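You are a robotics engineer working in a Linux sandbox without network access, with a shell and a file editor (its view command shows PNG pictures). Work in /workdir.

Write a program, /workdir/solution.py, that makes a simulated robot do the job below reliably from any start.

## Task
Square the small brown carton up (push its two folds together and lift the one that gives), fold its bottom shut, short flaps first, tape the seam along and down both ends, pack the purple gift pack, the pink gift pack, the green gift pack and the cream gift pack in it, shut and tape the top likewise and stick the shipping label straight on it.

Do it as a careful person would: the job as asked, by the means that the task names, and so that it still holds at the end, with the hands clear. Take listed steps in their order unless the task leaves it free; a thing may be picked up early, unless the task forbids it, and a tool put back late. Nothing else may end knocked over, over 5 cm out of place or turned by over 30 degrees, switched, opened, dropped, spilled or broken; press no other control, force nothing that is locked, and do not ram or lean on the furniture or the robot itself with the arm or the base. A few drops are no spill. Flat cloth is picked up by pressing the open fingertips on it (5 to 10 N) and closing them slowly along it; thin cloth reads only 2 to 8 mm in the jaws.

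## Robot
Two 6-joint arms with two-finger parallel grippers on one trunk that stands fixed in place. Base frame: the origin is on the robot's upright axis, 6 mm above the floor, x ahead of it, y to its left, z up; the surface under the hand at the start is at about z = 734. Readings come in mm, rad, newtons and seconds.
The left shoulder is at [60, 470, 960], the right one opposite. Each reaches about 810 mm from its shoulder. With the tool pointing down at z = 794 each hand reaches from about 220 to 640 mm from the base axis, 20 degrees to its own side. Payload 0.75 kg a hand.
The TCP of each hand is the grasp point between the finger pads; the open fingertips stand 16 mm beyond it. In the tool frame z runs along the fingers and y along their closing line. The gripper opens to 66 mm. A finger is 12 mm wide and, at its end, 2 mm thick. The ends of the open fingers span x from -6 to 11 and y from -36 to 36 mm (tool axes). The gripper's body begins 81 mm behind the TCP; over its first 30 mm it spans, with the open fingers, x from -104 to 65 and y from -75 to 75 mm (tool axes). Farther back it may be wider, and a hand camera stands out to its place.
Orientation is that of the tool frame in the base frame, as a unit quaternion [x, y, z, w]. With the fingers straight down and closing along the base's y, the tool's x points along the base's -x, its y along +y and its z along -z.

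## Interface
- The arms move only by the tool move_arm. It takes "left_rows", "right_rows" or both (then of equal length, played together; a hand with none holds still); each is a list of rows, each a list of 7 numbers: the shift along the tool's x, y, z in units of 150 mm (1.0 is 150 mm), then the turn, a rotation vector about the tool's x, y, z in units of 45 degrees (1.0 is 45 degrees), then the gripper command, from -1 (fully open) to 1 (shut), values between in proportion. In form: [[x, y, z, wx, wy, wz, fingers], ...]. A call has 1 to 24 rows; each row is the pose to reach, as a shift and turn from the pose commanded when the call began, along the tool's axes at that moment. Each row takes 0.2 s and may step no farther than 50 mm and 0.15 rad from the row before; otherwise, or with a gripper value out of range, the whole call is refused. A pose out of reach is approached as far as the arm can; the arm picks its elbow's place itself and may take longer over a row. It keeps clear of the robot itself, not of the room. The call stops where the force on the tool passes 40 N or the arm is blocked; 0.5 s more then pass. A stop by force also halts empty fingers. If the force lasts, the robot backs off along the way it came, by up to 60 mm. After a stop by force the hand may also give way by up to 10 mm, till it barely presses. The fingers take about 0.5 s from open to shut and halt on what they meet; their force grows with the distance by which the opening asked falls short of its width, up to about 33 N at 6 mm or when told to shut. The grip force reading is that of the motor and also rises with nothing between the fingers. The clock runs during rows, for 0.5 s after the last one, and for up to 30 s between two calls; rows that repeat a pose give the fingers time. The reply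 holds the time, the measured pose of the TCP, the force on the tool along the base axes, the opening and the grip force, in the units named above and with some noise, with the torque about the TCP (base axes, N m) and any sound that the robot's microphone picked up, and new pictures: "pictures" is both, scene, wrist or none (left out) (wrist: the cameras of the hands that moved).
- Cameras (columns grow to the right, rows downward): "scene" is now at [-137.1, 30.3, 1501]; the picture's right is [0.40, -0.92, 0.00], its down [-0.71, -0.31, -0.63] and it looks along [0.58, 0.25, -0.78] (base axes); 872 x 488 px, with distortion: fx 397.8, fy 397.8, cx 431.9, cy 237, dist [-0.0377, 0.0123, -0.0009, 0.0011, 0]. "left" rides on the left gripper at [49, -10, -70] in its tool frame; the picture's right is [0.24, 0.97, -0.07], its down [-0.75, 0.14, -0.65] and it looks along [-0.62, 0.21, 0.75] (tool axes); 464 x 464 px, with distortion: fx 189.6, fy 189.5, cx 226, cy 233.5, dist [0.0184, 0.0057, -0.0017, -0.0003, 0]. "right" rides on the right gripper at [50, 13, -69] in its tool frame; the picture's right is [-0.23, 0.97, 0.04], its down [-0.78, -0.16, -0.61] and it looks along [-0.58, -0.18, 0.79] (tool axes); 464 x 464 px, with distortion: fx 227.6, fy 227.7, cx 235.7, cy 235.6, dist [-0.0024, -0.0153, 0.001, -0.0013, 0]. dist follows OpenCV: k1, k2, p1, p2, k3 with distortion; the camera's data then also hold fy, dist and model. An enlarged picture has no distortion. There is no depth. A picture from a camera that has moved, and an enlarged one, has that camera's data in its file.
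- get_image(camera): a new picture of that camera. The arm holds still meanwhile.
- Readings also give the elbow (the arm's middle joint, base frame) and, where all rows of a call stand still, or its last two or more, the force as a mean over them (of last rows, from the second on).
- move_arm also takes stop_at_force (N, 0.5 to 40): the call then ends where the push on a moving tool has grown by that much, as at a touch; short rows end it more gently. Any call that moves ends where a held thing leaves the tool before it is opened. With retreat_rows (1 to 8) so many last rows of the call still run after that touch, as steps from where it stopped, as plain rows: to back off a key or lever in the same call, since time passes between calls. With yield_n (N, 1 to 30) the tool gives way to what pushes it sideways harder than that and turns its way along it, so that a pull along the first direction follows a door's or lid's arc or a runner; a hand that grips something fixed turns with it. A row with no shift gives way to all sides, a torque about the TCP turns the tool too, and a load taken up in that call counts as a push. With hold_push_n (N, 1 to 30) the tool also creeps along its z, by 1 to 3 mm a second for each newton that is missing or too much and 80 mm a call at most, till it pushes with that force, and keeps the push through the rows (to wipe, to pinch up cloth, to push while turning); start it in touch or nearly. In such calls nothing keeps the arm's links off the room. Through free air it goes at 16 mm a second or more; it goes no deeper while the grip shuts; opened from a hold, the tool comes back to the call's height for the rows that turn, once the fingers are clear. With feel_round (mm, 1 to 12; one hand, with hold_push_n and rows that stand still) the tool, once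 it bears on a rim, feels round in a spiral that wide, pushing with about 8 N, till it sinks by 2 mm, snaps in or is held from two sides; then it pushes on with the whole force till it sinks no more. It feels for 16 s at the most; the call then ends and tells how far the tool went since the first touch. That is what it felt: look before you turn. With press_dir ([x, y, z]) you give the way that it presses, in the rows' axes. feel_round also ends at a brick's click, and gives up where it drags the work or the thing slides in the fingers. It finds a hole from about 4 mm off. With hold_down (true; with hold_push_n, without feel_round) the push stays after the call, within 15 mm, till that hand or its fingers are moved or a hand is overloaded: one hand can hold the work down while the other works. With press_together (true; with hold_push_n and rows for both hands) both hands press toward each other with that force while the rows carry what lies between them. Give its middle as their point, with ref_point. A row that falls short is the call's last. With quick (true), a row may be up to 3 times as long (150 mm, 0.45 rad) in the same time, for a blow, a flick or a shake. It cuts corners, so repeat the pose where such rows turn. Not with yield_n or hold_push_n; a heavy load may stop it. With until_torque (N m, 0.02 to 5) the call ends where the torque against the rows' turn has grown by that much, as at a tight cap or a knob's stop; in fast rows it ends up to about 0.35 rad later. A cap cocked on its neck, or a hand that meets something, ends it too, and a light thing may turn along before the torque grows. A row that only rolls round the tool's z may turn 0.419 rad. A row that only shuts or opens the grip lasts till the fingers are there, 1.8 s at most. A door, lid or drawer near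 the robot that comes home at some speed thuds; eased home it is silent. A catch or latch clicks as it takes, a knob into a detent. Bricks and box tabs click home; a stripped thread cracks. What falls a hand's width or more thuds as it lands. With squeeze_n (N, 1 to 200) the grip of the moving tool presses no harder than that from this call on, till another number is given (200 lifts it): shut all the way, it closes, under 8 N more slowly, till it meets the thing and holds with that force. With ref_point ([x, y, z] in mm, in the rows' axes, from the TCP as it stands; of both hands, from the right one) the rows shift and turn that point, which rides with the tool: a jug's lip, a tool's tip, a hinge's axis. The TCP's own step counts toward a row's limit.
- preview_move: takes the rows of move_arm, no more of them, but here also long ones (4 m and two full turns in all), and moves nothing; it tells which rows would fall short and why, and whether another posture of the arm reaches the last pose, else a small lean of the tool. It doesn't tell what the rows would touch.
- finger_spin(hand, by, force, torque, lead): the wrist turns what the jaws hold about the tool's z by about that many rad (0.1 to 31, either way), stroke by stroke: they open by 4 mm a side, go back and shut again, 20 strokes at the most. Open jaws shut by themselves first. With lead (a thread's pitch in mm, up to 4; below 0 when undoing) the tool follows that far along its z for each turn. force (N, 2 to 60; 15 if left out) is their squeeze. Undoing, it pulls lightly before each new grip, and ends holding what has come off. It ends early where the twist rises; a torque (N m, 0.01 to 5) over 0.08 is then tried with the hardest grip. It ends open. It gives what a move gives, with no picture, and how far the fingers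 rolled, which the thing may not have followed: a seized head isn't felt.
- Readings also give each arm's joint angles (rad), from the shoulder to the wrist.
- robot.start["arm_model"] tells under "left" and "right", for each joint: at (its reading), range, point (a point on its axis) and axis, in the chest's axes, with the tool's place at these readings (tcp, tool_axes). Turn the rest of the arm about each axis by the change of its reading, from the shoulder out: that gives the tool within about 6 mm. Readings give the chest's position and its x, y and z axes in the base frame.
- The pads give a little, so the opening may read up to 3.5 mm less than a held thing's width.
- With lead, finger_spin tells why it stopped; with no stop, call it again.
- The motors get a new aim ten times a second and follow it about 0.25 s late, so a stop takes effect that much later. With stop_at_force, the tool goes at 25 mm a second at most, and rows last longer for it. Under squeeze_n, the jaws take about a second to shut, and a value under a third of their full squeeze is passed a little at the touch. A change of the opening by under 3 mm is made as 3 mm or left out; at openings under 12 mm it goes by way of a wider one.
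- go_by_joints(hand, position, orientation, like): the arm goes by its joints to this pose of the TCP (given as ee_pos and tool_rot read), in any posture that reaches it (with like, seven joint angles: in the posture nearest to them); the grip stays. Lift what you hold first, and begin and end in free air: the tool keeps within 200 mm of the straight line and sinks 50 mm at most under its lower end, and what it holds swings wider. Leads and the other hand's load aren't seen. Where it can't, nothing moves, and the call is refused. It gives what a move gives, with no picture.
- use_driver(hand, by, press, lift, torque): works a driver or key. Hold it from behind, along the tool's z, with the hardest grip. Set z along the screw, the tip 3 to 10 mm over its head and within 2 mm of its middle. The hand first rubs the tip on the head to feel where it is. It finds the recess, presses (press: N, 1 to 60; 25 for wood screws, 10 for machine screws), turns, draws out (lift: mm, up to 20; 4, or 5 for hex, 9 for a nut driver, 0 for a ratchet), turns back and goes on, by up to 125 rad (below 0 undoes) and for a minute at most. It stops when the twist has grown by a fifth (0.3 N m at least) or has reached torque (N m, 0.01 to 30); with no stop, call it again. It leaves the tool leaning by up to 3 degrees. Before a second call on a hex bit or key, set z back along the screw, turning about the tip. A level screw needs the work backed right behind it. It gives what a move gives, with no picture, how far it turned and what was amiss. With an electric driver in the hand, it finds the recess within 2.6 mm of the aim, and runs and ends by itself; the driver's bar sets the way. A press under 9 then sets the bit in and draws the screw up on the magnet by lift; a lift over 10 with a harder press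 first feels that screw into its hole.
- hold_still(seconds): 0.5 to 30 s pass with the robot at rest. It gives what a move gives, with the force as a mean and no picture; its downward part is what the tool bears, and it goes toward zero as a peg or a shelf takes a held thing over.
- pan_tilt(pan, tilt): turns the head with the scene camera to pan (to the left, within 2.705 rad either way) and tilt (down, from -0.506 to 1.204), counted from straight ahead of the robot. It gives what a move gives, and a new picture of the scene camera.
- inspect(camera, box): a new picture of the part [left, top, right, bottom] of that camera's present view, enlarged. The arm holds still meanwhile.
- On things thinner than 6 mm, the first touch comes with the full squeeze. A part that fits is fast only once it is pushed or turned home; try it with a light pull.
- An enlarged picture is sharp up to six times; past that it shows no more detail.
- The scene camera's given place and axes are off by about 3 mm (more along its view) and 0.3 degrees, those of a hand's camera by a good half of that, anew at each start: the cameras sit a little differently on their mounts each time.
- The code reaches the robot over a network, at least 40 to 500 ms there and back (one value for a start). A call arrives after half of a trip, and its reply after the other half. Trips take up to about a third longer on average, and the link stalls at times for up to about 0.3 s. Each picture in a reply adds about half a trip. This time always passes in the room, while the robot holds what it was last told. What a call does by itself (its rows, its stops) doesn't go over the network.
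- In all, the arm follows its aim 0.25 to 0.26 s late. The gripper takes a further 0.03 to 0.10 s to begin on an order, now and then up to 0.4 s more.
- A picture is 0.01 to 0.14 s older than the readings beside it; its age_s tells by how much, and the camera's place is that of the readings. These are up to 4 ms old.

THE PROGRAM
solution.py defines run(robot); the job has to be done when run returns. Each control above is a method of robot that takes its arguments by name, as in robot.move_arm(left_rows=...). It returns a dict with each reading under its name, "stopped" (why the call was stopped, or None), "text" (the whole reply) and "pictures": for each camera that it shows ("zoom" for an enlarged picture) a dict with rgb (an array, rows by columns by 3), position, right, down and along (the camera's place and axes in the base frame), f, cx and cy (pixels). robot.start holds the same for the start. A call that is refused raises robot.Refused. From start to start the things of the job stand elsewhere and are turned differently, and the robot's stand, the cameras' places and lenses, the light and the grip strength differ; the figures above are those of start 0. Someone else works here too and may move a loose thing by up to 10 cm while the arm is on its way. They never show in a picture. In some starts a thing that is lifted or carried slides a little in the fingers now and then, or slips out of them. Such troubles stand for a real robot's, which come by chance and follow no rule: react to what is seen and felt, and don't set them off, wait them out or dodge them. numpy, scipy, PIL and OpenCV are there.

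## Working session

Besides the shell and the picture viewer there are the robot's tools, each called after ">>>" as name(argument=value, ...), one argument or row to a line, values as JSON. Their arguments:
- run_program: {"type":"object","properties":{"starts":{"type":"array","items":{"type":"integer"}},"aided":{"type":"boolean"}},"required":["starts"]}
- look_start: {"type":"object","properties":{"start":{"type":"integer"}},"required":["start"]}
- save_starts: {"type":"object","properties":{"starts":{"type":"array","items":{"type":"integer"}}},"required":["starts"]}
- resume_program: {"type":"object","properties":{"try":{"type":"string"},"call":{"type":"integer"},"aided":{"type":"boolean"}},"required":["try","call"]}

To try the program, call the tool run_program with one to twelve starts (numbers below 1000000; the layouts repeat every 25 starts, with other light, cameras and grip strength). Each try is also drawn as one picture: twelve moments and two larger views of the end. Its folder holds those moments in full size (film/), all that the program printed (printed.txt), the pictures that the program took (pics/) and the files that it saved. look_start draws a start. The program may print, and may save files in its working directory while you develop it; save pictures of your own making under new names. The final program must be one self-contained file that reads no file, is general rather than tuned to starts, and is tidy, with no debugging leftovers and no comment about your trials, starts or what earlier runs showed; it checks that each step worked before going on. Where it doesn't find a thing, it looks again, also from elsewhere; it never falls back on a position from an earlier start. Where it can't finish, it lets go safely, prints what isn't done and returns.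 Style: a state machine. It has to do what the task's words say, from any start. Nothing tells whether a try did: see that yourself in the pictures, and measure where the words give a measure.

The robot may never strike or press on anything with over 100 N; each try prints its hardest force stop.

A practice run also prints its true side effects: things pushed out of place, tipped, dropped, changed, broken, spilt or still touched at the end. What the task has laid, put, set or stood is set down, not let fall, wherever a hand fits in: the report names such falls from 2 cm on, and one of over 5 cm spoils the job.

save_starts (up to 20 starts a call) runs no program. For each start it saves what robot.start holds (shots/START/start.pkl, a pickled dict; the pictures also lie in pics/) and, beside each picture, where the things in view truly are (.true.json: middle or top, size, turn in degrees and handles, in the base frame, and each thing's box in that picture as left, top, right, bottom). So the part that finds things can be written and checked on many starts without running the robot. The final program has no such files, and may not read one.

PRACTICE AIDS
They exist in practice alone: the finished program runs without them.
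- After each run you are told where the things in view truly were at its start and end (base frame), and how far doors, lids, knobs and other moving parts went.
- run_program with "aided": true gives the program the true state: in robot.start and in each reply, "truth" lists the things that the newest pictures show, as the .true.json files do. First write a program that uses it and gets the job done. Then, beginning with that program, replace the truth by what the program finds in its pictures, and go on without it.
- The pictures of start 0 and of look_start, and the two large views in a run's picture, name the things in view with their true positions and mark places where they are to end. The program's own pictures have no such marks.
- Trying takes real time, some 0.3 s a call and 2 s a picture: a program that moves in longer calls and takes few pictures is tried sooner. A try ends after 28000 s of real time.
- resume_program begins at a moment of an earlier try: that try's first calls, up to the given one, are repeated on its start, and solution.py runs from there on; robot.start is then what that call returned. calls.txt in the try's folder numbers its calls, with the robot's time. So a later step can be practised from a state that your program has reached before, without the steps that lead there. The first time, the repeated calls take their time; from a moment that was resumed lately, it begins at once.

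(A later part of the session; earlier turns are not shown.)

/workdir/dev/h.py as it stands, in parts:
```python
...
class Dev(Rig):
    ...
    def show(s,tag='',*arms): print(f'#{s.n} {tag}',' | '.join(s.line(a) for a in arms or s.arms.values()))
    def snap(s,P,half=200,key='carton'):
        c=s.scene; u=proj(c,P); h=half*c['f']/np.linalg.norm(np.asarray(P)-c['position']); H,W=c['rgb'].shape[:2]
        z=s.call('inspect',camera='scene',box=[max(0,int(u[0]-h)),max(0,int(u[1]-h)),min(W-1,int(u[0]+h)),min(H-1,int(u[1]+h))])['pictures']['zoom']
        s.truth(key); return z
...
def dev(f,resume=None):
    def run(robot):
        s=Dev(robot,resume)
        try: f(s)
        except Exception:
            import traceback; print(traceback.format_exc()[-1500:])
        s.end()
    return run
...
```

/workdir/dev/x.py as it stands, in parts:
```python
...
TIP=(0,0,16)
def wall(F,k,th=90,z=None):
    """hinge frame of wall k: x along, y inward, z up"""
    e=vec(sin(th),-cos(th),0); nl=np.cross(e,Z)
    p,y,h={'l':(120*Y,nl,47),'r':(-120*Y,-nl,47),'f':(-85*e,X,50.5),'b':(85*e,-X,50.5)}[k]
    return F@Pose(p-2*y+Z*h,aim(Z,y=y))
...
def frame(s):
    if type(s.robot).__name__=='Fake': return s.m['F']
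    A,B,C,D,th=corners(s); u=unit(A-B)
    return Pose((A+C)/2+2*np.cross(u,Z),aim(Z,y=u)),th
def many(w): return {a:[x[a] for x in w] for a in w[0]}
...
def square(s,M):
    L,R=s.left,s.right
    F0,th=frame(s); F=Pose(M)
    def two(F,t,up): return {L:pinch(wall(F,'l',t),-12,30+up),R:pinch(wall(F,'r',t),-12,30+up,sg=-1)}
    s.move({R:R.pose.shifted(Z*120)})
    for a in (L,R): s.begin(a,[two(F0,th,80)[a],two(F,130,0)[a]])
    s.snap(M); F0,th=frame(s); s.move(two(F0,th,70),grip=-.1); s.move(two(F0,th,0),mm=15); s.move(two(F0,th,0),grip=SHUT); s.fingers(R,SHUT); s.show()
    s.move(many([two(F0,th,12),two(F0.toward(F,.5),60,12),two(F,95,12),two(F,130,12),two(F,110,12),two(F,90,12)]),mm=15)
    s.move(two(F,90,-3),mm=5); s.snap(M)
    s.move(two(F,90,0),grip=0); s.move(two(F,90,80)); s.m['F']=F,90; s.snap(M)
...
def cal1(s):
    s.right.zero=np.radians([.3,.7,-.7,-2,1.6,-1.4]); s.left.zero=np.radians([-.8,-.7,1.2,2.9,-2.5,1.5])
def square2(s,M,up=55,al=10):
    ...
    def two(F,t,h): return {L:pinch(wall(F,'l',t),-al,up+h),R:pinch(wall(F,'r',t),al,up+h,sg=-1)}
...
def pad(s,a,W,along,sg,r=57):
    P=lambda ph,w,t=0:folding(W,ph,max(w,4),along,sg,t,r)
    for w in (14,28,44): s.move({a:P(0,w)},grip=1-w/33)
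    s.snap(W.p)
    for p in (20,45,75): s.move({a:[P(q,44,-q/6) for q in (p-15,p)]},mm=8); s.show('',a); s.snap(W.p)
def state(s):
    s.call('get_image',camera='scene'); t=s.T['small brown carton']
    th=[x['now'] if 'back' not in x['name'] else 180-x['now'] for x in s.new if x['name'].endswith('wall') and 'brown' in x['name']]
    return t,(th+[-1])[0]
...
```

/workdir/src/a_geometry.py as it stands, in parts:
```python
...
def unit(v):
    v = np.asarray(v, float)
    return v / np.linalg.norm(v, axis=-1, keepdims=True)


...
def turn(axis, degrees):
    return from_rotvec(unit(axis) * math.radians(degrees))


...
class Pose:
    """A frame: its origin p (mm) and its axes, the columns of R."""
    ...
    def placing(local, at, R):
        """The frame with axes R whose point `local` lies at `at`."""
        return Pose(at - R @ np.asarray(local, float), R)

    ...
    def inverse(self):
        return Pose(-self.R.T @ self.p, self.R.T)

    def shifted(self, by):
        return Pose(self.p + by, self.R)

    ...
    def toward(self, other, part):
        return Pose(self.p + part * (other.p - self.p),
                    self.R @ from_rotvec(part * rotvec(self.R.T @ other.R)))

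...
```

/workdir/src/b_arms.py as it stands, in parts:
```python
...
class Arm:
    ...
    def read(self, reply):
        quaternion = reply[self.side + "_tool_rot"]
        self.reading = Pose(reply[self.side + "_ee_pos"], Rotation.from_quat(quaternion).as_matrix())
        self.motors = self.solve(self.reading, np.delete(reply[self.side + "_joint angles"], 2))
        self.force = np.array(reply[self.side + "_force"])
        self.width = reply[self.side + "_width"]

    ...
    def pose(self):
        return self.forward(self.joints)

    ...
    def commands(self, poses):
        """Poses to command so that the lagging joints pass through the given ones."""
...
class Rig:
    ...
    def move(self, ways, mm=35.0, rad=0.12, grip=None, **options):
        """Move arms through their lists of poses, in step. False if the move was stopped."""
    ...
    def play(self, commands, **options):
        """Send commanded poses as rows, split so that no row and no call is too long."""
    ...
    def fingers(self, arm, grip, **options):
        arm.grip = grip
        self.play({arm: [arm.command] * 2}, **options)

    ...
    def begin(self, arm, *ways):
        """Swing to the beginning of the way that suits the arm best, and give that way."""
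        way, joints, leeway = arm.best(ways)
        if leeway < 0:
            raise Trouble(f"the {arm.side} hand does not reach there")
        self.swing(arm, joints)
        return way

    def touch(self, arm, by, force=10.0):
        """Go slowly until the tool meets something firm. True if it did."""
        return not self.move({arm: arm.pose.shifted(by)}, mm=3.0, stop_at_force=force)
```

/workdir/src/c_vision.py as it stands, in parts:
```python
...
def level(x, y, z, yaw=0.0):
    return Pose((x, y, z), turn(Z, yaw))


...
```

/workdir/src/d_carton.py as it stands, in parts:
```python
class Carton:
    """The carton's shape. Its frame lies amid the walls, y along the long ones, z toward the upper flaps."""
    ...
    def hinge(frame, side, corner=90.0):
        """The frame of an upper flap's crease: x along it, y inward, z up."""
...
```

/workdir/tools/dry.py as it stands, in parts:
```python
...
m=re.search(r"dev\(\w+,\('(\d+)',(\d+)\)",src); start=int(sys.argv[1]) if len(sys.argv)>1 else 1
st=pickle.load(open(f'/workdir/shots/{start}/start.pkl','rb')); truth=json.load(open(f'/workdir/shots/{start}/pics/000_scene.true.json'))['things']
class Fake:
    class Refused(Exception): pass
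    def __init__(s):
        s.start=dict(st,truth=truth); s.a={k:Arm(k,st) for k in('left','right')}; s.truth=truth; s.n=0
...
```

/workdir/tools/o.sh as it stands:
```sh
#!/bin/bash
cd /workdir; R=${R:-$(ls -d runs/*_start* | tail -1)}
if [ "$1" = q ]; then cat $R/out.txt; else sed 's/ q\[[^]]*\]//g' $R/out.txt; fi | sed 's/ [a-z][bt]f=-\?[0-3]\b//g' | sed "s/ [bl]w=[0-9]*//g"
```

```bash
cd /workdir; cat >> dev/x.py <<'E'
def squeeze(s,tl=18,tr=12,probe=True):
    L,R=s.left,s.right
    t,_=state(s); c=vec(*t['centre']); c[2]=735.6; u=-turn(Z,t['yaw'])@X; v=np.cross(u,Z)
    c=c-v*20; A=c+120*u; C=c-290*u
    def PL(p,t=tl): return Pose.placing((2,-2,16),p,aim(-Z*cos(t)-u*sin(t),y=u))
    def PR(p,t=tr): return Pose.placing((2,2,16),p,aim(-Z*cos(t)+u*sin(t),y=u))
    pl=A+u*8; pr=C-u*8
    s.move({L:[PL(pl+Z*70),PL(pl+Z*12)],R:[PR(pr+Z*70),PR(pr+Z*12)]},grip=SHUT)
    s.touch(L,-Z*30); s.touch(R,-Z*30)
    pl=L.pose@(2,-2,16); zr=(R.pose@(2,2,16))[2]
    s.play({L:[L.command.shifted(-Z*4)]})
    pr[2]=zr+2.5
    s.move({R:[PR(pr),PR(pr+u*16)]},mm=5)
    for k in range(14):
        P=(L.force-R.force)@u/2
        if P>10: break
        s.play({R:[R.command.shifted(u*3)]})
    h=(R.pose@(2,2,16))[2]-zr; o=[]
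    A=A+u*((L.pose@(2,-2,16)-A)@u); B=A-240*u
    s.play({R:[R.command.shifted(Z*z+u*z*.3) for z in (8,16,22,26)]})
    for k in range(10):
        P=(L.force-R.force)@u/2; t,th=state(s); o.append(f"P{P:.0f}:{th:.0f}/t{t['tilt']}")
        if th>3.5 or P>28: break
        if not s.play({L:[L.command.shifted(-u*2.5)],R:[R.command.shifted(u*2.5)]}): break
    print((tl,tr),'z %.1f %.1f'%(pl[2],zr),'hl %.1f hr %.1f'%((L.pose@(2,-2,16))[2]-pl[2],h),*o)
    if probe or th<3.5:
        s.move({R:R.pose.shifted(-Z*12-u*5)},mm=5); s.move({L:[PL(pl+Z*5),PL(pl+Z*70)],R:[PR(pr),PR(pr+Z*70)]},mm=15); return False
    e=lambda th:-u*cos(th)+Z*sin(th)
    at=lambda th:PR(B+Z*3+np.interp(th,[8,20,90],[168,160,140])*e(th)-e(th+90)*np.interp(th,[8,30,60],[8,14,4]),np.interp(th,[6,20,90],[tr,34,50]))
    s.move({R:[at(t) for t in (8,12,16,20,25,30)]},mm=10); s.show(); s.snap(B+Z*60)
    s.move({R:[at(t) for t in (40,50,60,70,80,90,97)],L:[PL(pl-Z*3,tl+k) for k in range(7)]},mm=15); s.show(); s.snap(B+Z*60)
    s.move({R:[at(t) for t in (80,60,40,25)]+[at(25).shifted(-u*50)]},mm=20); s.move({L:[L.pose.shifted(Z*100+u*30),L.pose.shifted(Z*300+u*100)]}); s.snap(B+Z*60)
    return True
def stand(s):
    L,R=s.left,s.right
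    t,th=state(s); c=vec(*t['centre']); c[2]=735.6+3.5; u=-turn(Z,t['yaw'])@X; v=np.cross(u,Z)
    if type(s.robot).__name__=='Fake': th=29
    A=c+120*u; C=c-120*u+170*(-u*cos(th)+Z*sin(th)); z=unit(A-C); n=np.cross(v,z)
    fork=lambda d:Pose.placing(TIP,C+z*d-v*10,aim(z*cos(20)+v*sin(20),y=n))
    s.move({R:[fork(-50),fork(28)]},mm=15,grip=OPEN); s.fingers(R,SHUT); s.show('',R); s.snap(c)
    K=Pose(C+z*205,aim(-v,y=z)); G=K.inverse()@R.pose
    mid=A-u*205; K1=Pose(mid+Z*200,aim(-v,y=u)); K2=Pose(mid+Z*200,aim(Z,y=u))
    s.move({R:[K1@G,K2@G]},mm=15); s.show('',R); s.snap(mid+Z*200,250)
    s.move({R:K2.shifted(-Z*68)@G},mm=8); s.fingers(R,OPEN); s.move({R:R.pose.shifted(-u*90+Z*30)},mm=10); s.snap(mid+Z*140,250); s.m['F']=K2.shifted(-Z*63),29
E
cat > solution.py <<'E'
import sys; sys.path.insert(0,'/workdir/dev')
from x import *
def f(s):
    L,R=s.left,s.right; cal1(s)
    squeeze(s,22,8); squeeze(s,16,16)
    if not squeeze(s,18,12,False) and type(s.robot).__name__!='Fake': return
    stand(s); M=vec(380,10,872); square2(s,M); F=Pose(M)
    pad(s,R,wall(F,'r',91),10,-1)
    pad(s,L,wall(F,'l',91),-10,1)
run=dev(f)
E
python3 tools/dry.py
```

```text
dry ok
```

>>> run_program(
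  starts=[1],
  aided=true,
)

```text
start 1: the program ran to its end; ended at 138 s after 109 calls; force stops 2, the hardest at 50 N; side effects: none; picture: runs/035_start1/film.png
truly, at the start (base frame, mm): small brown carton middle [378.0, 60.0, 737.0], turned -99.0 degrees; purple gift pack middle [364.0, 347.0, 752.0], turned -127.0 degrees; small brown carton inside top [334.0, 67.0, 824.0], turned -99.0 degrees; pink gift pack middle [479.0, 327.0, 752.0], turned -82.0 degrees; green gift pack middle [597.0, 325.0, 752.0], turned -115.0 degrees; cream gift pack middle [710.0, 328.0, 752.0], turned -96.0 degrees; shipping label middle [672.0, -265.0, 811.0], turned -93.0 degrees; small brown carton back wall middle [352.0, -108.0, 747.0], turned to 178.0 degrees (shut 90.0, open 0.0); small brown carton back bottom flap middle [260.0, -94.0, 747.0], turned to 0.0 degrees (shut 90.0, open 0.0); small brown carton back top flap middle [445.0, -122.0, 747.0], turned to 0.0 degrees (shut 90.0, open 0.0); small brown carton left wall middle [383.0, 95.0, 744.0], turned to 2.0 degrees (shut 90.0, open 0.0); small brown carton front bottom flap middle [285.0, 74.0, 737.0], turned to 0.0 degrees (shut 90.0, open 0.0); small brown carton front top flap middle [471.0, 46.0, 737.0], turned to 0.0 degrees (shut 90.0, open 0.0); small brown carton left bottom flap middle [294.0, 108.0, 744.0], turned to 0.0 degrees (shut 90.0, open 0.0); small brown carton left top flap middle [472.0, 81.0, 744.0], turned to 0.0 degrees (shut 90.0, open 0.0); red tape gun middle [443.0, -438.0, 765.0], turned 4.0 degrees
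truly, at the end (base frame, mm): small brown carton middle [393.0, 80.0, 737.0], turned -100.0 degrees; purple gift pack middle [364.0, 347.0, 752.0], turned -127.0 degrees; small brown carton inside top [349.0, 87.0, 824.0], turned -100.0 degrees; pink gift pack middle [479.0, 327.0, 752.0], turned -82.0 degrees; green gift pack middle [597.0, 325.0, 752.0], turned -115.0 degrees; cream gift pack middle [710.0, 328.0, 752.0], turned -96.0 degrees; shipping label middle [672.0, -265.0, 811.0], turned -93.0 degrees; small brown carton back wall middle [365.0, -82.0, 785.0], turned to 165.2 degrees (shut 90.0, open 0.0); small brown carton back top flap middle [457.0, -98.0, 785.0], turned to 0.1 degrees (shut 90.0, open 0.0); small brown carton back bottom flap middle [272.0, -66.0, 785.0], turned to 0.1 degrees (shut 90.0, open 0.0); small brown carton left wall middle [400.0, 117.0, 763.0], turned to 14.9 degrees (shut 90.0, open 0.0); small brown carton left top flap middle [489.0, 102.0, 763.0], turned to 0.0 degrees (shut 90.0, open 0.0); small brown carton right bottom flap middle [270.0, -104.0, 759.0], turned to -0.1 degrees (shut 90.0, open 0.0); small brown carton left bottom flap middle [311.0, 133.0, 763.0], turned to 0.0 degrees (shut 90.0, open 0.0); small brown carton front top flap middle [486.0, 63.0, 738.0], turned to 0.8 degrees (shut 90.0, open 0.0); small brown carton front bottom flap middle [301.0, 96.0, 738.0], turned to 0.4 degrees (shut 90.0, open 0.0)
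truly, parts that move: small brown carton back wall turns from 90 (shut) to 0 (open) degrees: 178 at the start, 148.9 to 178 on the way, 165.2 at the end; small brown carton back bottom flap turns from 90 (shut) to 0 (open) degrees: 0 at the start, 0 to 0.1 on the way, 0.1 at the end; small brown carton back top flap turns from 90 (shut) to 0 (open) degrees: 0 at the start, 0 to 0.1 on the way, 0.1 at the end; small brown carton left wall turns from 90 (shut) to 0 (open) degrees: 2 at the start, 2 to 31.1 on the way, 14.9 at the end; small brown carton front bottom flap turns from 90 (shut) to 0 (open) degrees: 0 at the start, 0 to 0.4 on the way, 0.4 at the end; small brown carton front top flap turns from 90 (shut) to 0 (open) degrees: 0 at the start, 0 to 0.8 on the way, 0.8 at the end; small brown carton left bottom flap turns from 90 (shut) to 0 (open) degrees: 0 at the start, 0 to 0 on the way, 0 at the end; small brown carton left top flap turns from 90 (shut) to 0 (open) degrees: 0 at the start, -0.1 to 0 on the way, 0 at the end
```

```bash
cd /workdir; tools/o.sh
```

```text
(22, 8) z 736.2 734.4 hl -0.3 hr 2.0 P9:2/t1 P12:2/t1 P15:2/t1 P21:2/t1 P24:4/t1
(16, 16) z 736.0 734.9 hl -0.2 hr 2.4 P9:2/t1 P12:2/t1 P16:2/t1 P20:5/t0
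(18, 12) z 735.9 734.9 hl 0.1 hr 0.9 P7:2/t1 P12:2/t1 P17:2/t1 P20:2/t1 P23:5/t1
#61  l p[387,206,751] e[4,11,4] F[-6,20,12] w0.0 | r p[327,-205,811] e[-1,-20,-18] F[-8,-29,4] w0.0
#62 TRUTH [ [389,76,739] yaw -99.0 tilt 1]
#63   !! ['stopped in row 4 (right hand): the force on the tool passed its limit at 45 N (the readings are from after the stop); the commanded pose is now the measured one']
#63  l p[387,206,751] e[0,0,0] F[-2,0,4] w0.0 | r p[335,-191,840] e[0,0,0] F[0,-2,1] w0.0
#64 TRUTH [ [390,76,744] yaw -99.0 tilt 2] rw=30
#67 TRUTH [ [393,80,737] yaw -100.0 tilt 0]
#69   !! ['stopped in row 9 (right hand): the force on the tool passed its limit at 50 N (the readings are from after the stop); the commanded pose is now the measured one']
#70  r p[319,-263,793] e[0,0,0] F[0,1,1] w0.0
#71 TRUTH [ [393,80,737] yaw -100.0 tilt 0]
#72  r p[334,-271,950] e[-3,2,-2] F[-5,1,2] w0.0
#73 TRUTH [ [393,80,737] yaw -100.0 tilt 0]
#77 TRUTH [ [393,80,737] yaw -100.0 tilt 0]
#81 TRUTH [ [393,80,737] yaw -100.0 tilt 0]
#85  l p[422,105,846] e[-9,7,-24] F[-1,0,-3] w0.0 | r p[379,-135,847] e[-6,-5,-21] F[1,-1,-2] w0.0
#87 TRUTH [ [393,80,737] yaw -100.0 tilt 0]
#88  l p[389,133,979] e[-1,1,-1] F[1,-1,3] w0.0 | r p[390,-113,974] e[-1,0,-19] F[7,7,2] w0.0
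#89 TRUTH [ [393,80,737] yaw -100.0 tilt 0]
#93 TRUTH [ [393,80,737] yaw -100.0 tilt 0]
#94  r p[388,-71,982] e[-2,-5,-6] F[-6,-8,-2] w44.0
#95 TRUTH [ [393,80,737] yaw -100.0 tilt 0]
#96  r p[387,-52,969] e[0,-3,-3] F[1,3,2] w44.0
#97 TRUTH [ [393,80,737] yaw -100.0 tilt 0]
#98  r p[387,-38,946] e[-2,0,-22] F[6,8,2] w44.0
#99 TRUTH [ [393,80,737] yaw -100.0 tilt 0]
#103 TRUTH [ [393,80,737] yaw -100.0 tilt 0]
#104  l p[391,91,981] e[0,5,-7] F[-5,6,-1] w44.0
#105 TRUTH [ [393,80,737] yaw -100.0 tilt 0]
#106  l p[390,72,972] e[2,3,-1] F[2,-1,6] w44.0
#107 TRUTH [ [393,80,737] yaw -100.0 tilt 0]
#108  l p[394,59,964] e[3,2,-2] F[6,-1,11] w44.0
#109 TRUTH [ [393,80,737] yaw -100.0 tilt 0]
```

```bash
cd /workdir
python3 - <<'E'
p='dev/x.py'; s=open(p).read()
a=s.index("    at=lambda th:PR(B+Z*3+np.interp(th,[8,20,90]"); b=s.index("def stand(s)")
s=s[:a]+'''    B=C0+170*u; r=169
    for t in (10,17,25,33,41,49,56):
        s.play({R:R.commands([PR(B+r*e(t))]),L:[L.command.toward(l0,.5)]}); f=-R.force@e(t); r+=np.clip((f-9)/3,-3,4); print(t,'%.0f %.0f'%(f,r),end=' | ')
    s.snap(B+Z*60); top=B+r*e(56)
    s.move({R:[PR(top+u*d,20) for d in (40,80,112)],L:[PL(pl-Z*3,tl+k) for k in (2,5,8)]},mm=15); s.show(); s.snap(B+Z*60)
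    s.move({R:[PR(top+u*20,20),PR(B+175*e(25),20),PR(B+175*e(25)-u*50+Z*50,20)]},mm=20); s.move({L:[L.pose.shifted(Z*100+u*30),L.pose.shifted(Z*300+u*100)]}); s.snap(B+Z*60)
    return state(s)[1]>22
'''+s[b:]
s=s.replace("    h=(R.pose@(2,2,16))[2]-zr; o=[]\n","    h=(R.pose@(2,2,16))[2]-zr; o=[]; C0=R.pose@(2,2,16); l0=L.command\n")
s=s.replace('''    fork=lambda d:Pose.placing(TIP,C+z*d-v*10,aim(z*cos(20)+v*sin(20),y=n))
    s.move({R:[fork(-50),fork(28)]},mm=15,grip=OPEN); s.fingers(R,SHUT); s.show('',R); s.snap(c)
    K=Pose(C+z*205,aim(-v,y=z));''','''    def fork(p,sl): return Pose.placing(TIP,p-v*20,aim((u*cos(sl)-Z*sin(sl))*cos(20)+v*sin(20),y=u*sin(sl)+Z*cos(sl)))
    zz=u*cos(20)-Z*sin(20)
    s.move({R:[fork(C-z*50+Z*35,30),fork(C+z*30+Z*10,28),fork(A-zz*368,20)]},mm=15,grip=OPEN); s.fingers(R,SHUT); s.show('',R); s.snap(c)
    K=Pose(A-zz*205,aim(-v,y=zz));''')
s=s.replace("s.move(two(F0,th,0),grip=SHUT); s.fingers(R,SHUT); s.show()\n    s.move(many([two(F0,th,12),two(F0.toward(F,.5),60,12),two(F,95,12),two(F,132,12)])","s.move(two(F0,th,0),grip=SHUT); s.fingers(R,SHUT); s.show(); assert 1<R.width<5\n    s.move(many([two(F0,th,12),two(F0.toward(F,.5),60,12),two(F,95,12),two(F,132,12)])")
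open(p,'w').write(s)
E
cat > solution.py <<'E'
import sys; sys.path.insert(0,'/workdir/dev')
from x import *
def f(s):
    L,R=s.left,s.right; cal1(s)
    if not squeeze(s,17,16,False) and type(s.robot).__name__!='Fake': return
    stand(s); M=vec(380,10,872); square2(s,M); F=Pose(M)
    pad(s,R,wall(F,'r',91),10,-1)
    pad(s,L,wall(F,'l',91),-10,1)
run=dev(f)
E
python3 tools/dry.py
```

```text
dry ok
```

>>> run_program(
  starts=[1],
  aided=true,
)

```text
start 1: the program ran to its end; ended at 37 s after 33 calls; force stops 3, the hardest at 51 N; side effects: none; picture: runs/036_start1/film.png
truly, at the start (base frame, mm): small brown carton middle [378.0, 60.0, 737.0], turned -99.0 degrees; purple gift pack middle [364.0, 347.0, 752.0], turned -127.0 degrees; small brown carton inside top [334.0, 67.0, 824.0], turned -99.0 degrees; pink gift pack middle [479.0, 327.0, 752.0], turned -82.0 degrees; green gift pack middle [597.0, 325.0, 752.0], turned -115.0 degrees; cream gift pack middle [710.0, 328.0, 752.0], turned -96.0 degrees; shipping label middle [672.0, -265.0, 811.0], turned -93.0 degrees; small brown carton back wall middle [352.0, -108.0, 747.0], turned to 178.0 degrees (shut 90.0, open 0.0); small brown carton back bottom flap middle [260.0, -94.0, 747.0], turned to 0.0 degrees (shut 90.0, open 0.0); small brown carton back top flap middle [445.0, -122.0, 747.0], turned to 0.0 degrees (shut 90.0, open 0.0); small brown carton left wall middle [383.0, 95.0, 744.0], turned to 2.0 degrees (shut 90.0, open 0.0); small brown carton front bottom flap middle [285.0, 74.0, 737.0], turned to 0.0 degrees (shut 90.0, open 0.0); small brown carton front top flap middle [471.0, 46.0, 737.0], turned to 0.0 degrees (shut 90.0, open 0.0); small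 brown carton left bottom flap middle [294.0, 108.0, 744.0], turned to 0.0 degrees (shut 90.0, open 0.0); small brown carton left top flap middle [472.0, 81.0, 744.0], turned to 0.0 degrees (shut 90.0, open 0.0); red tape gun middle [443.0, -438.0, 765.0], turned 4.0 degrees
truly, at the end (base frame, mm): small brown carton middle [387.0, 72.0, 737.0], turned -99.0 degrees; purple gift pack middle [364.0, 347.0, 752.0], turned -127.0 degrees; small brown carton inside top [343.0, 79.0, 824.0], turned -99.0 degrees; pink gift pack middle [479.0, 327.0, 752.0], turned -82.0 degrees; green gift pack middle [597.0, 325.0, 752.0], turned -115.0 degrees; cream gift pack middle [710.0, 328.0, 752.0], turned -96.0 degrees; shipping label middle [672.0, -265.0, 811.0], turned -93.0 degrees; small brown carton right wall middle [356.0, -129.0, 757.0], turned to 13.0 degrees (shut 90.0, open 0.0); small brown carton right bottom flap middle [267.0, -115.0, 756.0], turned to -0.1 degrees (shut 90.0, open 0.0); small brown carton back wall middle [362.0, -91.0, 779.0], turned to 167.0 degrees (shut 90.0, open 0.0); small brown carton back bottom flap middle [269.0, -77.0, 779.0], turned to 0.1 degrees (shut 90.0, open 0.0); small brown carton back top flap middle [455.0, -106.0, 779.0], turned to 0.1 degrees (shut 90.0, open 0.0); red tape gun middle [443.0, -438.0, 765.0], turned 4.0 degrees; small brown carton left wall middle [393.0, 109.0, 760.0], turned to 13.0 degrees (shut 90.0, open 0.0); small brown carton left bottom flap middle [304.0, 123.0, 760.0], turned to 0.0 degrees (shut 90.0, open 0.0); small brown carton left top flap middle [482.0, 96.0, 760.0], turned to 0.0 degrees (shut 90.0, open 0.0)
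truly, parts that move: small brown carton back wall turns from 90 (shut) to 0 (open) degrees: 178 at the start, 120.7 to 178 on the way, 167 at the end; small brown carton back bottom flap turns from 90 (shut) to 0 (open) degrees: 0 at the start, 0 to 0.1 on the way, 0.1 at the end; small brown carton back top flap turns from 90 (shut) to 0 (open) degrees: 0 at the start, 0 to 0.1 on the way, 0.1 at the end; small brown carton left wall turns from 90 (shut) to 0 (open) degrees: 2 at the start, 2 to 59.3 on the way, 13 at the end; small brown carton front bottom flap turns from 90 (shut) to 0 (open) degrees: 0 at the start, 0 to 0 on the way, 0 at the end; small brown carton front top flap turns from 90 (shut) to 0 (open) degrees: 0 at the start, 0 to 0.4 on the way, 0.4 at the end; small brown carton left bottom flap turns from 90 (shut) to 0 (open) degrees: 0 at the start, 0 to 0 on the way, 0 at the end; small brown carton left top flap turns from 90 (shut) to 0 (open) degrees: 0 at the start, 0 to 0 on the way, 0 at the end
```

```bash
cd /workdir; tools/o.sh
```

```text
(17, 16) z 736.0 735.1 hl -0.2 hr 2.2 P6:2/t1 P11:2/t1 P15:2/t1 P18:2/t1 P23:6/t0
10 2 167 | 17 -8 164 | 25 -5 161 | 33 -16 158 | 41 -30 155 | #25   !! ['stopped in row 1 (right hand): the force on the tool passed its limit at 51 N (the readings are from after the stop); the commanded pose is now the measured one']
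49 -1 152 | #26   !! ['stopped in row 1 (right hand): the force on the tool passed its limit at 47 N (the readings are from after the stop); the commanded pose is now the measured one']
56 -2 149 | #27 TRUTH [ [388,71,738] yaw -98.0 tilt 0] rw=51
#28   !! ['stopped in row 4 (right hand): the force on the tool passed its limit at 43 N (the readings are from after the stop); the commanded pose is now the measured one']
#28  l p[384,203,751] e[0,0,0] F[0,-1,3] w0.0 | r p[336,-139,880] e[0,0,0] F[3,2,-3] w0.0
#29 TRUTH [ [390,72,741] yaw -98.0 tilt 2] rw=56
#32 TRUTH [ [387,72,737] yaw -99.0 tilt 0]
```

```bash
cd /workdir; python3 - <<'E'
p='dev/x.py'; s=open(p).read()
s=s.replace("f=-R.force@e(t)","f=R.force@e(t)").replace("(10,17,25,33,41,49,56):","(10,18,27,36,45,54,63):")
s=s.replace("s.move({R:[PR(top+u*d,20) for d in (40,80,112)],","s.move({R:[PR(B+(r-d)*e(t),17) for t,d in ((74,4),(86,14),(99,22))],")
s.replace("","")
s=s.replace("[PR(top+u*20,20),PR(B+175*e(25),20),PR(B+175*e(25)-u*50+Z*50,20)]","[PR(B+155*e(75)),PR(B+165*e(55)),PR(B+170*e(40)),PR(B+174*e(25)),PR(B+175*e(25)-u*40+Z*10),PR(B+175*e(25)-u*50+Z*80)]")
open(p,'w').write(s)
E
python3 tools/dry.py
```

```text
dry ok
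```

>>> run_program(
  starts=[1],
  aided=true,
)

```text
start 1: the program ran to its end; ended at 101 s after 76 calls; force stops 1, the hardest at 40 N; side effects: order carton left bottom is still touched; order carton right bottom is still touched; picture: runs/037_start1/film.png
truly, at the start (base frame, mm): small brown carton middle [378.0, 60.0, 737.0], turned -99.0 degrees; purple gift pack middle [364.0, 347.0, 752.0], turned -127.0 degrees; small brown carton inside top [334.0, 67.0, 824.0], turned -99.0 degrees; pink gift pack middle [479.0, 327.0, 752.0], turned -82.0 degrees; green gift pack middle [597.0, 325.0, 752.0], turned -115.0 degrees; cream gift pack middle [710.0, 328.0, 752.0], turned -96.0 degrees; shipping label middle [672.0, -265.0, 811.0], turned -93.0 degrees; small brown carton back wall middle [352.0, -108.0, 747.0], turned to 178.0 degrees (shut 90.0, open 0.0); small brown carton back bottom flap middle [260.0, -94.0, 747.0], turned to 0.0 degrees (shut 90.0, open 0.0); small brown carton back top flap middle [445.0, -122.0, 747.0], turned to 0.0 degrees (shut 90.0, open 0.0); small brown carton left wall middle [383.0, 95.0, 744.0], turned to 2.0 degrees (shut 90.0, open 0.0); small brown carton front bottom flap middle [285.0, 74.0, 737.0], turned to 0.0 degrees (shut 90.0, open 0.0); small brown carton front top flap middle [471.0, 46.0, 737.0], turned to 0.0 degrees (shut 90.0, open 0.0); small brown carton left bottom flap middle [294.0, 108.0, 744.0], turned to 0.0 degrees (shut 90.0, open 0.0); small brown carton left top flap middle [472.0, 81.0, 744.0], turned to 0.0 degrees (shut 90.0, open 0.0); red tape gun middle [443.0, -438.0, 765.0], turned 4.0 degrees
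truly, at the end (base frame, mm): small brown carton middle [293.0, -21.0, 872.0], turned -90.0 degrees; purple gift pack middle [364.0, 347.0, 752.0], turned -127.0 degrees; small brown carton inside top [380.0, -20.0, 917.0], turned -90.0 degrees; pink gift pack middle [479.0, 327.0, 752.0], turned -82.0 degrees; green gift pack middle [597.0, 325.0, 752.0], turned -115.0 degrees; cream gift pack middle [710.0, 328.0, 752.0], turned -96.0 degrees; shipping label middle [672.0, -265.0, 811.0], turned -93.0 degrees; small brown carton left bottom flap middle [379.0, 72.0, 950.0], turned to 42.9 degrees (shut 90.0, open 0.0); small brown carton right bottom flap middle [380.0, -99.0, 921.0], turned to 86.7 degrees (shut 90.0, open 0.0); small brown carton back bottom flap middle [467.0, -19.0, 966.0], turned to -0.5 degrees (shut 90.0, open 0.0); small brown carton front bottom flap middle [293.0, -21.0, 966.0], turned to 0.1 degrees (shut 90.0, open 0.0); small brown carton left wall middle [379.0, 102.0, 872.0], turned to 90.0 degrees (shut 90.0, open 0.0); small brown carton back wall middle [467.0, -19.0, 872.0], turned to 90.0 degrees (shut 90.0, open 0.0); small brown carton right wall middle [381.0, -142.0, 872.0], turned to 90.0 degrees (shut 90.0, open 0.0); small brown carton back top flap middle [465.0, -19.0, 778.0], turned to 1.6 degrees (shut 90.0, open 0.0); small brown carton left top flap middle [379.0, 102.0, 782.0], turned to -0.0 degrees (shut 90.0, open 0.0)
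truly, parts that move: small brown carton back wall turns from 90 (shut) to 0 (open) degrees: 178 at the start, 50.7 to 178 on the way, 90 at the end; small brown carton back bottom flap turns from 90 (shut) to 0 (open) degrees: 0 at the start, -0.5 to 0.1 on the way, -0.5 at the end; small brown carton back top flap turns from 90 (shut) to 0 (open) degrees: 0 at the start, 0 to 2.3 on the way, 1.6 at the end; small brown carton left wall turns from 90 (shut) to 0 (open) degrees: 2 at the start, 2 to 129.3 on the way, 90 at the end; small brown carton front bottom flap turns from 90 (shut) to 0 (open) degrees: 0 at the start, 0 to 1.2 on the way, 0.1 at the end; small brown carton front top flap turns from 90 (shut) to 0 (open) degrees: 0 at the start, 0 to 0.4 on the way, 0.4 at the end; small brown carton left bottom flap turns from 90 (shut) to 0 (open) degrees: 0 at the start, -0.2 to 42.9 on the way, 42.9 at the end; small brown carton left top flap turns from 90 (shut) to 0 (open) degrees: 0 at the start, 0 to 0 on the way, -0 at the end
```

```bash
cd /workdir; tools/o.sh
```

```text
(17, 16) z 736.0 735.1 hl -0.1 hr 2.5 P8:2/t1 P11:2/t1 P13:2/t1 P19:2/t1 P23:5/t0
10 -2 166 | 18 11 167 | 27 11 167 | 36 6 166 | 45 20 170 | 54 13 171 | 63 9 171 | #28 TRUTH [ [381,66,738] yaw -99.0 tilt 0] rw=64
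#29   !! ['stopped in row 8 (right hand): the force on the tool passed its limit at 40 N (the readings are from after the stop); the commanded pose is now the measured one']
#29  l p[394,218,751] e[0,0,0] F[-1,2,-1] w0.0 | r p[352,-76,923] e[0,0,0] F[3,2,7] w0.0
#30 TRUTH [ [392,61,737] yaw -99.0 tilt 0] rw=84
#33 TRUTH [ [393,85,737] yaw -101.0 tilt 0]
#37  r p[323,-144,872] e[-2,-4,-10] F[-1,-1,0] w7.0
#38 TRUTH [ [399,117,775] yaw -101.0 tilt 18] rw=2
#39  r p[344,-174,964] e[-4,-2,0] F[-5,-1,0] w7.0
#40 TRUTH [ [393,111,939] yaw -101.0 tilt 91] rw=2
#44 TRUTH [ [349,114,872] yaw -103.0 tilt 90] rw=17
#48 TRUTH [ [349,114,872] yaw -103.0 tilt 90] rw=17
#52  l p[388,135,986] e[1,-1,-20] F[4,-3,0] w2.2 | r p[327,-99,988] e[-2,-1,-15] F[-3,-2,-4] w2.2
#54 TRUTH [ [309,-49,882] yaw -88.0 tilt 91] rw=129
#55  l p[390,133,985] e[-2,-1,5] F[3,-4,18] w2.2 | r p[389,-110,984] e[-2,3,-9] F[6,7,9] w2.2
#56 TRUTH [ [289,9,872] yaw -90.0 tilt 90] rw=92
#60 TRUTH [ [289,9,872] yaw -90.0 tilt 90] rw=92
#61  r p[394,-75,986] e[4,-9,-3] F[-5,-11,2] w45.1
#62 TRUTH [ [293,10,873] yaw -88.0 tilt 90] rbf=14 rw=90
#63  r p[389,-54,974] e[5,-7,2] F[2,-2,7] w44.8
#64 TRUTH [ [291,9,872] yaw -90.0 tilt 90] rbf=45 rw=92
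#65  r p[389,-40,949] e[2,-3,-18] F[6,4,6] w44.8
#66 TRUTH [ [291,9,872] yaw -90.0 tilt 90] rbf=80 rw=92
#70 TRUTH [ [290,12,872] yaw -89.0 tilt 90] rbf=80 rw=91
#71  l p[394,94,984] e[3,9,-4] F[-6,11,1] w44.4
#72 TRUTH [ [292,5,872] yaw -90.0 tilt 90] lbf=14 rbf=82 rw=91
#73  l p[391,75,976] e[5,8,4] F[1,3,10] w44.4
#74 TRUTH [ [291,-11,872] yaw -90.0 tilt 90] lbf=22 rbf=84 rw=90
#75  l p[394,59,966] e[4,2,8] F[2,4,16] w43.7
#76 TRUTH [ [293,-21,872] yaw -90.0 tilt 90] lbf=43 rbf=87 rw=90
```

```bash
cd /workdir
cat >> dev/x.py <<'E'
def padp(W,ph,w,along,sg,t=0,lean=0,r=57):
    Rm=turn(X,-t)@aim(-Z*cos(lean)+X*sin(lean),x=X*sg)
    return W@Pose.placing((0,sg*max(w,4)/2,16),X*along+r*(Y*sin(ph)+Z*cos(ph))+1.75*(-Y*cos(ph)+Z*sin(ph)),Rm)
E
cat > solution.py <<'E'
import sys; sys.path.insert(0,'/workdir/dev')
from x import *
def f(s):
    L,R=s.left,s.right; M=vec(380,10,872); F=Pose(M)
    W={a:Carton.hinge(F,a.side,91) for a in(L,R)}; sg={L:1,R:-1}
    P=lambda ph,w,r=57:{a:padp(W[a],ph,w,-10*sg[a],sg[a],-min(ph,90)/3,-sg[a]*ph/12,r) for a in W}
    for w in (14,28,40): s.move(P(0,w),grip=1-w/33)
    for p in (30,60,95): s.move(many([P(q,40) for q in (p-20,p-10,p)]),mm=8); s.show(); s.snap(M)
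    s.move(many([P(70,40),P(45,40),P(30,40,130)])); s.snap(M)
    F,th=frame(s); Wf,Wb=Carton.hinge(F,'front',th),Carton.hinge(F,'back',th)
    s.move({a:a.pose.shifted(Y*80*sg[a]) for a in W})
    g=s.begin(L,*[[padp(Wf,0,0,-40,k,0,35,r) for r in(130,55)] for k in(1,-1)]); s.move({L:g}); s.fingers(L,SHUT)
    Q=lambda ph,r=65:padp(Wb,ph,40,-40,1,0,35,r)
    s.move({R:s.begin(R,[Q(-5,130),Q(-10)])})
    for p in (15,30,60): s.move({R:[Q(p-10),Q(p)]},mm=6); s.show(); s.snap(M)
run=dev(f,('037',56))
E
python3 tools/dry.py
```

```text
dry ok
```

>>> resume_program(
  try="037_start1",
  call=56,
  aided=true,
)

```text
start 1: the program ran to its end; ended at 112 s after 23 calls; force stops 1, the hardest at 40 N; side effects: order carton back bottom is still touched; order carton front bottom is still touched; picture: runs/038_start1/film.png
truly, at the start (base frame, mm): small brown carton middle [378.0, 60.0, 737.0], turned -99.0 degrees; purple gift pack middle [364.0, 347.0, 752.0], turned -127.0 degrees; small brown carton inside top [334.0, 67.0, 824.0], turned -99.0 degrees; pink gift pack middle [479.0, 327.0, 752.0], turned -82.0 degrees; green gift pack middle [597.0, 325.0, 752.0], turned -115.0 degrees; cream gift pack middle [710.0, 328.0, 752.0], turned -96.0 degrees; shipping label middle [672.0, -265.0, 811.0], turned -93.0 degrees; small brown carton back wall middle [352.0, -108.0, 747.0], turned to 178.0 degrees (shut 90.0, open 0.0); small brown carton back bottom flap middle [260.0, -94.0, 747.0], turned to 0.0 degrees (shut 90.0, open 0.0); small brown carton back top flap middle [445.0, -122.0, 747.0], turned to 0.0 degrees (shut 90.0, open 0.0); small brown carton left wall middle [383.0, 95.0, 744.0], turned to 2.0 degrees (shut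 90.0, open 0.0); small brown carton front bottom flap middle [285.0, 74.0, 737.0], turned to 0.0 degrees (shut 90.0, open 0.0); small brown carton front top flap middle [471.0, 46.0, 737.0], turned to 0.0 degrees (shut 90.0, open 0.0); small brown carton left bottom flap middle [294.0, 108.0, 744.0], turned to 0.0 degrees (shut 90.0, open 0.0); small brown carton left top flap middle [472.0, 81.0, 744.0], turned to 0.0 degrees (shut 90.0, open 0.0); red tape gun middle [443.0, -438.0, 765.0], turned 4.0 degrees
truly, at the end (base frame, mm): small brown carton middle [266.0, 13.0, 871.0], turned -95.0 degrees; purple gift pack middle [364.0, 347.0, 752.0], turned -127.0 degrees; small brown carton inside top [352.0, 5.0, 916.0], turned -95.0 degrees; pink gift pack middle [479.0, 327.0, 752.0], turned -82.0 degrees; green gift pack middle [597.0, 325.0, 752.0], turned -115.0 degrees; cream gift pack middle [710.0, 328.0, 752.0], turned -96.0 degrees; shipping label middle [672.0, -265.0, 811.0], turned -93.0 degrees; small brown carton front bottom flap middle [268.0, 12.0, 965.0], turned to 3.5 degrees (shut 90.0, open 0.0); small brown carton back bottom flap middle [436.0, -2.0, 966.0], turned to 3.6 degrees (shut 90.0, open 0.0); small brown carton right bottom flap middle [344.0, -82.0, 945.0], turned to 52.2 degrees (shut 90.0, open 0.0); small brown carton left bottom flap middle [360.0, 93.0, 946.0], turned to 50.2 degrees (shut 90.0, open 0.0); small brown carton back wall middle [439.0, -3.0, 872.0], turned to 90.1 degrees (shut 90.0, open 0.0); small brown carton right wall middle [342.0, -116.0, 871.0], turned to 89.9 degrees (shut 90.0, open 0.0); small brown carton left wall middle [363.0, 126.0, 872.0], turned to 89.9 degrees (shut 90.0, open 0.0); small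 brown carton front top flap middle [274.0, 12.0, 778.0], turned to 10.2 degrees (shut 90.0, open 0.0); small brown carton back top flap middle [440.0, -3.0, 778.0], turned to -0.8 degrees (shut 90.0, open 0.0)
truly, parts that move: small brown carton back wall turns from 90 (shut) to 0 (open) degrees: 178 at the start, 50.7 to 178 on the way, 90.1 at the end; small brown carton back bottom flap turns from 90 (shut) to 0 (open) degrees: 0 at the start, -2.6 to 3.6 on the way, 3.6 at the end; small brown carton back top flap turns from 90 (shut) to 0 (open) degrees: 0 at the start, -0.8 to 1.5 on the way, -0.8 at the end; small brown carton left wall turns from 90 (shut) to 0 (open) degrees: 2 at the start, 2 to 129.3 on the way, 89.9 at the end; small brown carton front bottom flap turns from 90 (shut) to 0 (open) degrees: 0 at the start, -2.4 to 3.5 on the way, 3.5 at the end; small brown carton front top flap turns from 90 (shut) to 0 (open) degrees: 0 at the start, 0 to 10.2 on the way, 10.2 at the end; small brown carton left bottom flap turns from 90 (shut) to 0 (open) degrees: 0 at the start, -0.2 to 97.1 on the way, 50.2 at the end; small brown carton left top flap turns from 90 (shut) to 0 (open) degrees: 0 at the start, 0 to 0 on the way, -0 at the end
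```

```bash
cd /workdir; tools/o.sh
```

```text
#60  l p[393,95,978] e[4,6,-20] F[5,-1,3] w41.4 | r p[392,-74,978] e[6,-7,-22] F[7,1,4] w41.4
#61 TRUTH [ [292,19,872] yaw -89.0 tilt 90] lbf=26 rbf=27 rw=84
#62  l p[393,78,967] e[4,8,-17] F[5,2,4] w41.4 | r p[392,-57,966] e[5,-7,-19] F[4,-1,4] w41.4
#63 TRUTH [ [292,17,872] yaw -89.0 tilt 90] lbf=57 rbf=59 rw=86
#64  l p[390,68,937] e[0,2,-14] F[4,-3,3] w40.3 | r p[388,-47,936] e[1,0,-16] F[5,3,4] w40.3
#65 TRUTH [ [290,15,872] yaw -89.0 tilt 90] lbf=97 rbf=101 rw=88
#67 TRUTH [ [289,16,872] yaw -89.0 tilt 90] lbf=50 rbf=52 rw=88
#74  l p[285,64,980] e[-2,-1,-3] F[-3,0,2] w2.2 | r p[431,-41,988] e[6,-4,-25] F[11,7,1] w41.1
#75 TRUTH [ [281,15,872] yaw -91.0 tilt 89] lbf=50 rbf=52 rw=88
#76  l p[282,63,980] e[-5,-2,-3] F[-4,0,7] w2.6 | r p[420,-42,989] e[13,-7,-19] F[13,7,3] w41.4
#77 TRUTH [ [275,14,872] yaw -94.0 tilt 89] bbf=4 fbf=4 ftf=4 lbf=50 rbf=52 rw=90
#78  l p[276,61,978] e[-11,-3,-4] F[-10,3,6] w3.0 | r p[411,-47,984] e[28,-12,0] F[22,4,9] w42.5
#79 TRUTH [ [266,13,871] yaw -95.0 tilt 90] bbf=4 fbf=4 ftf=10 lbf=50 rbf=52 rw=90
```

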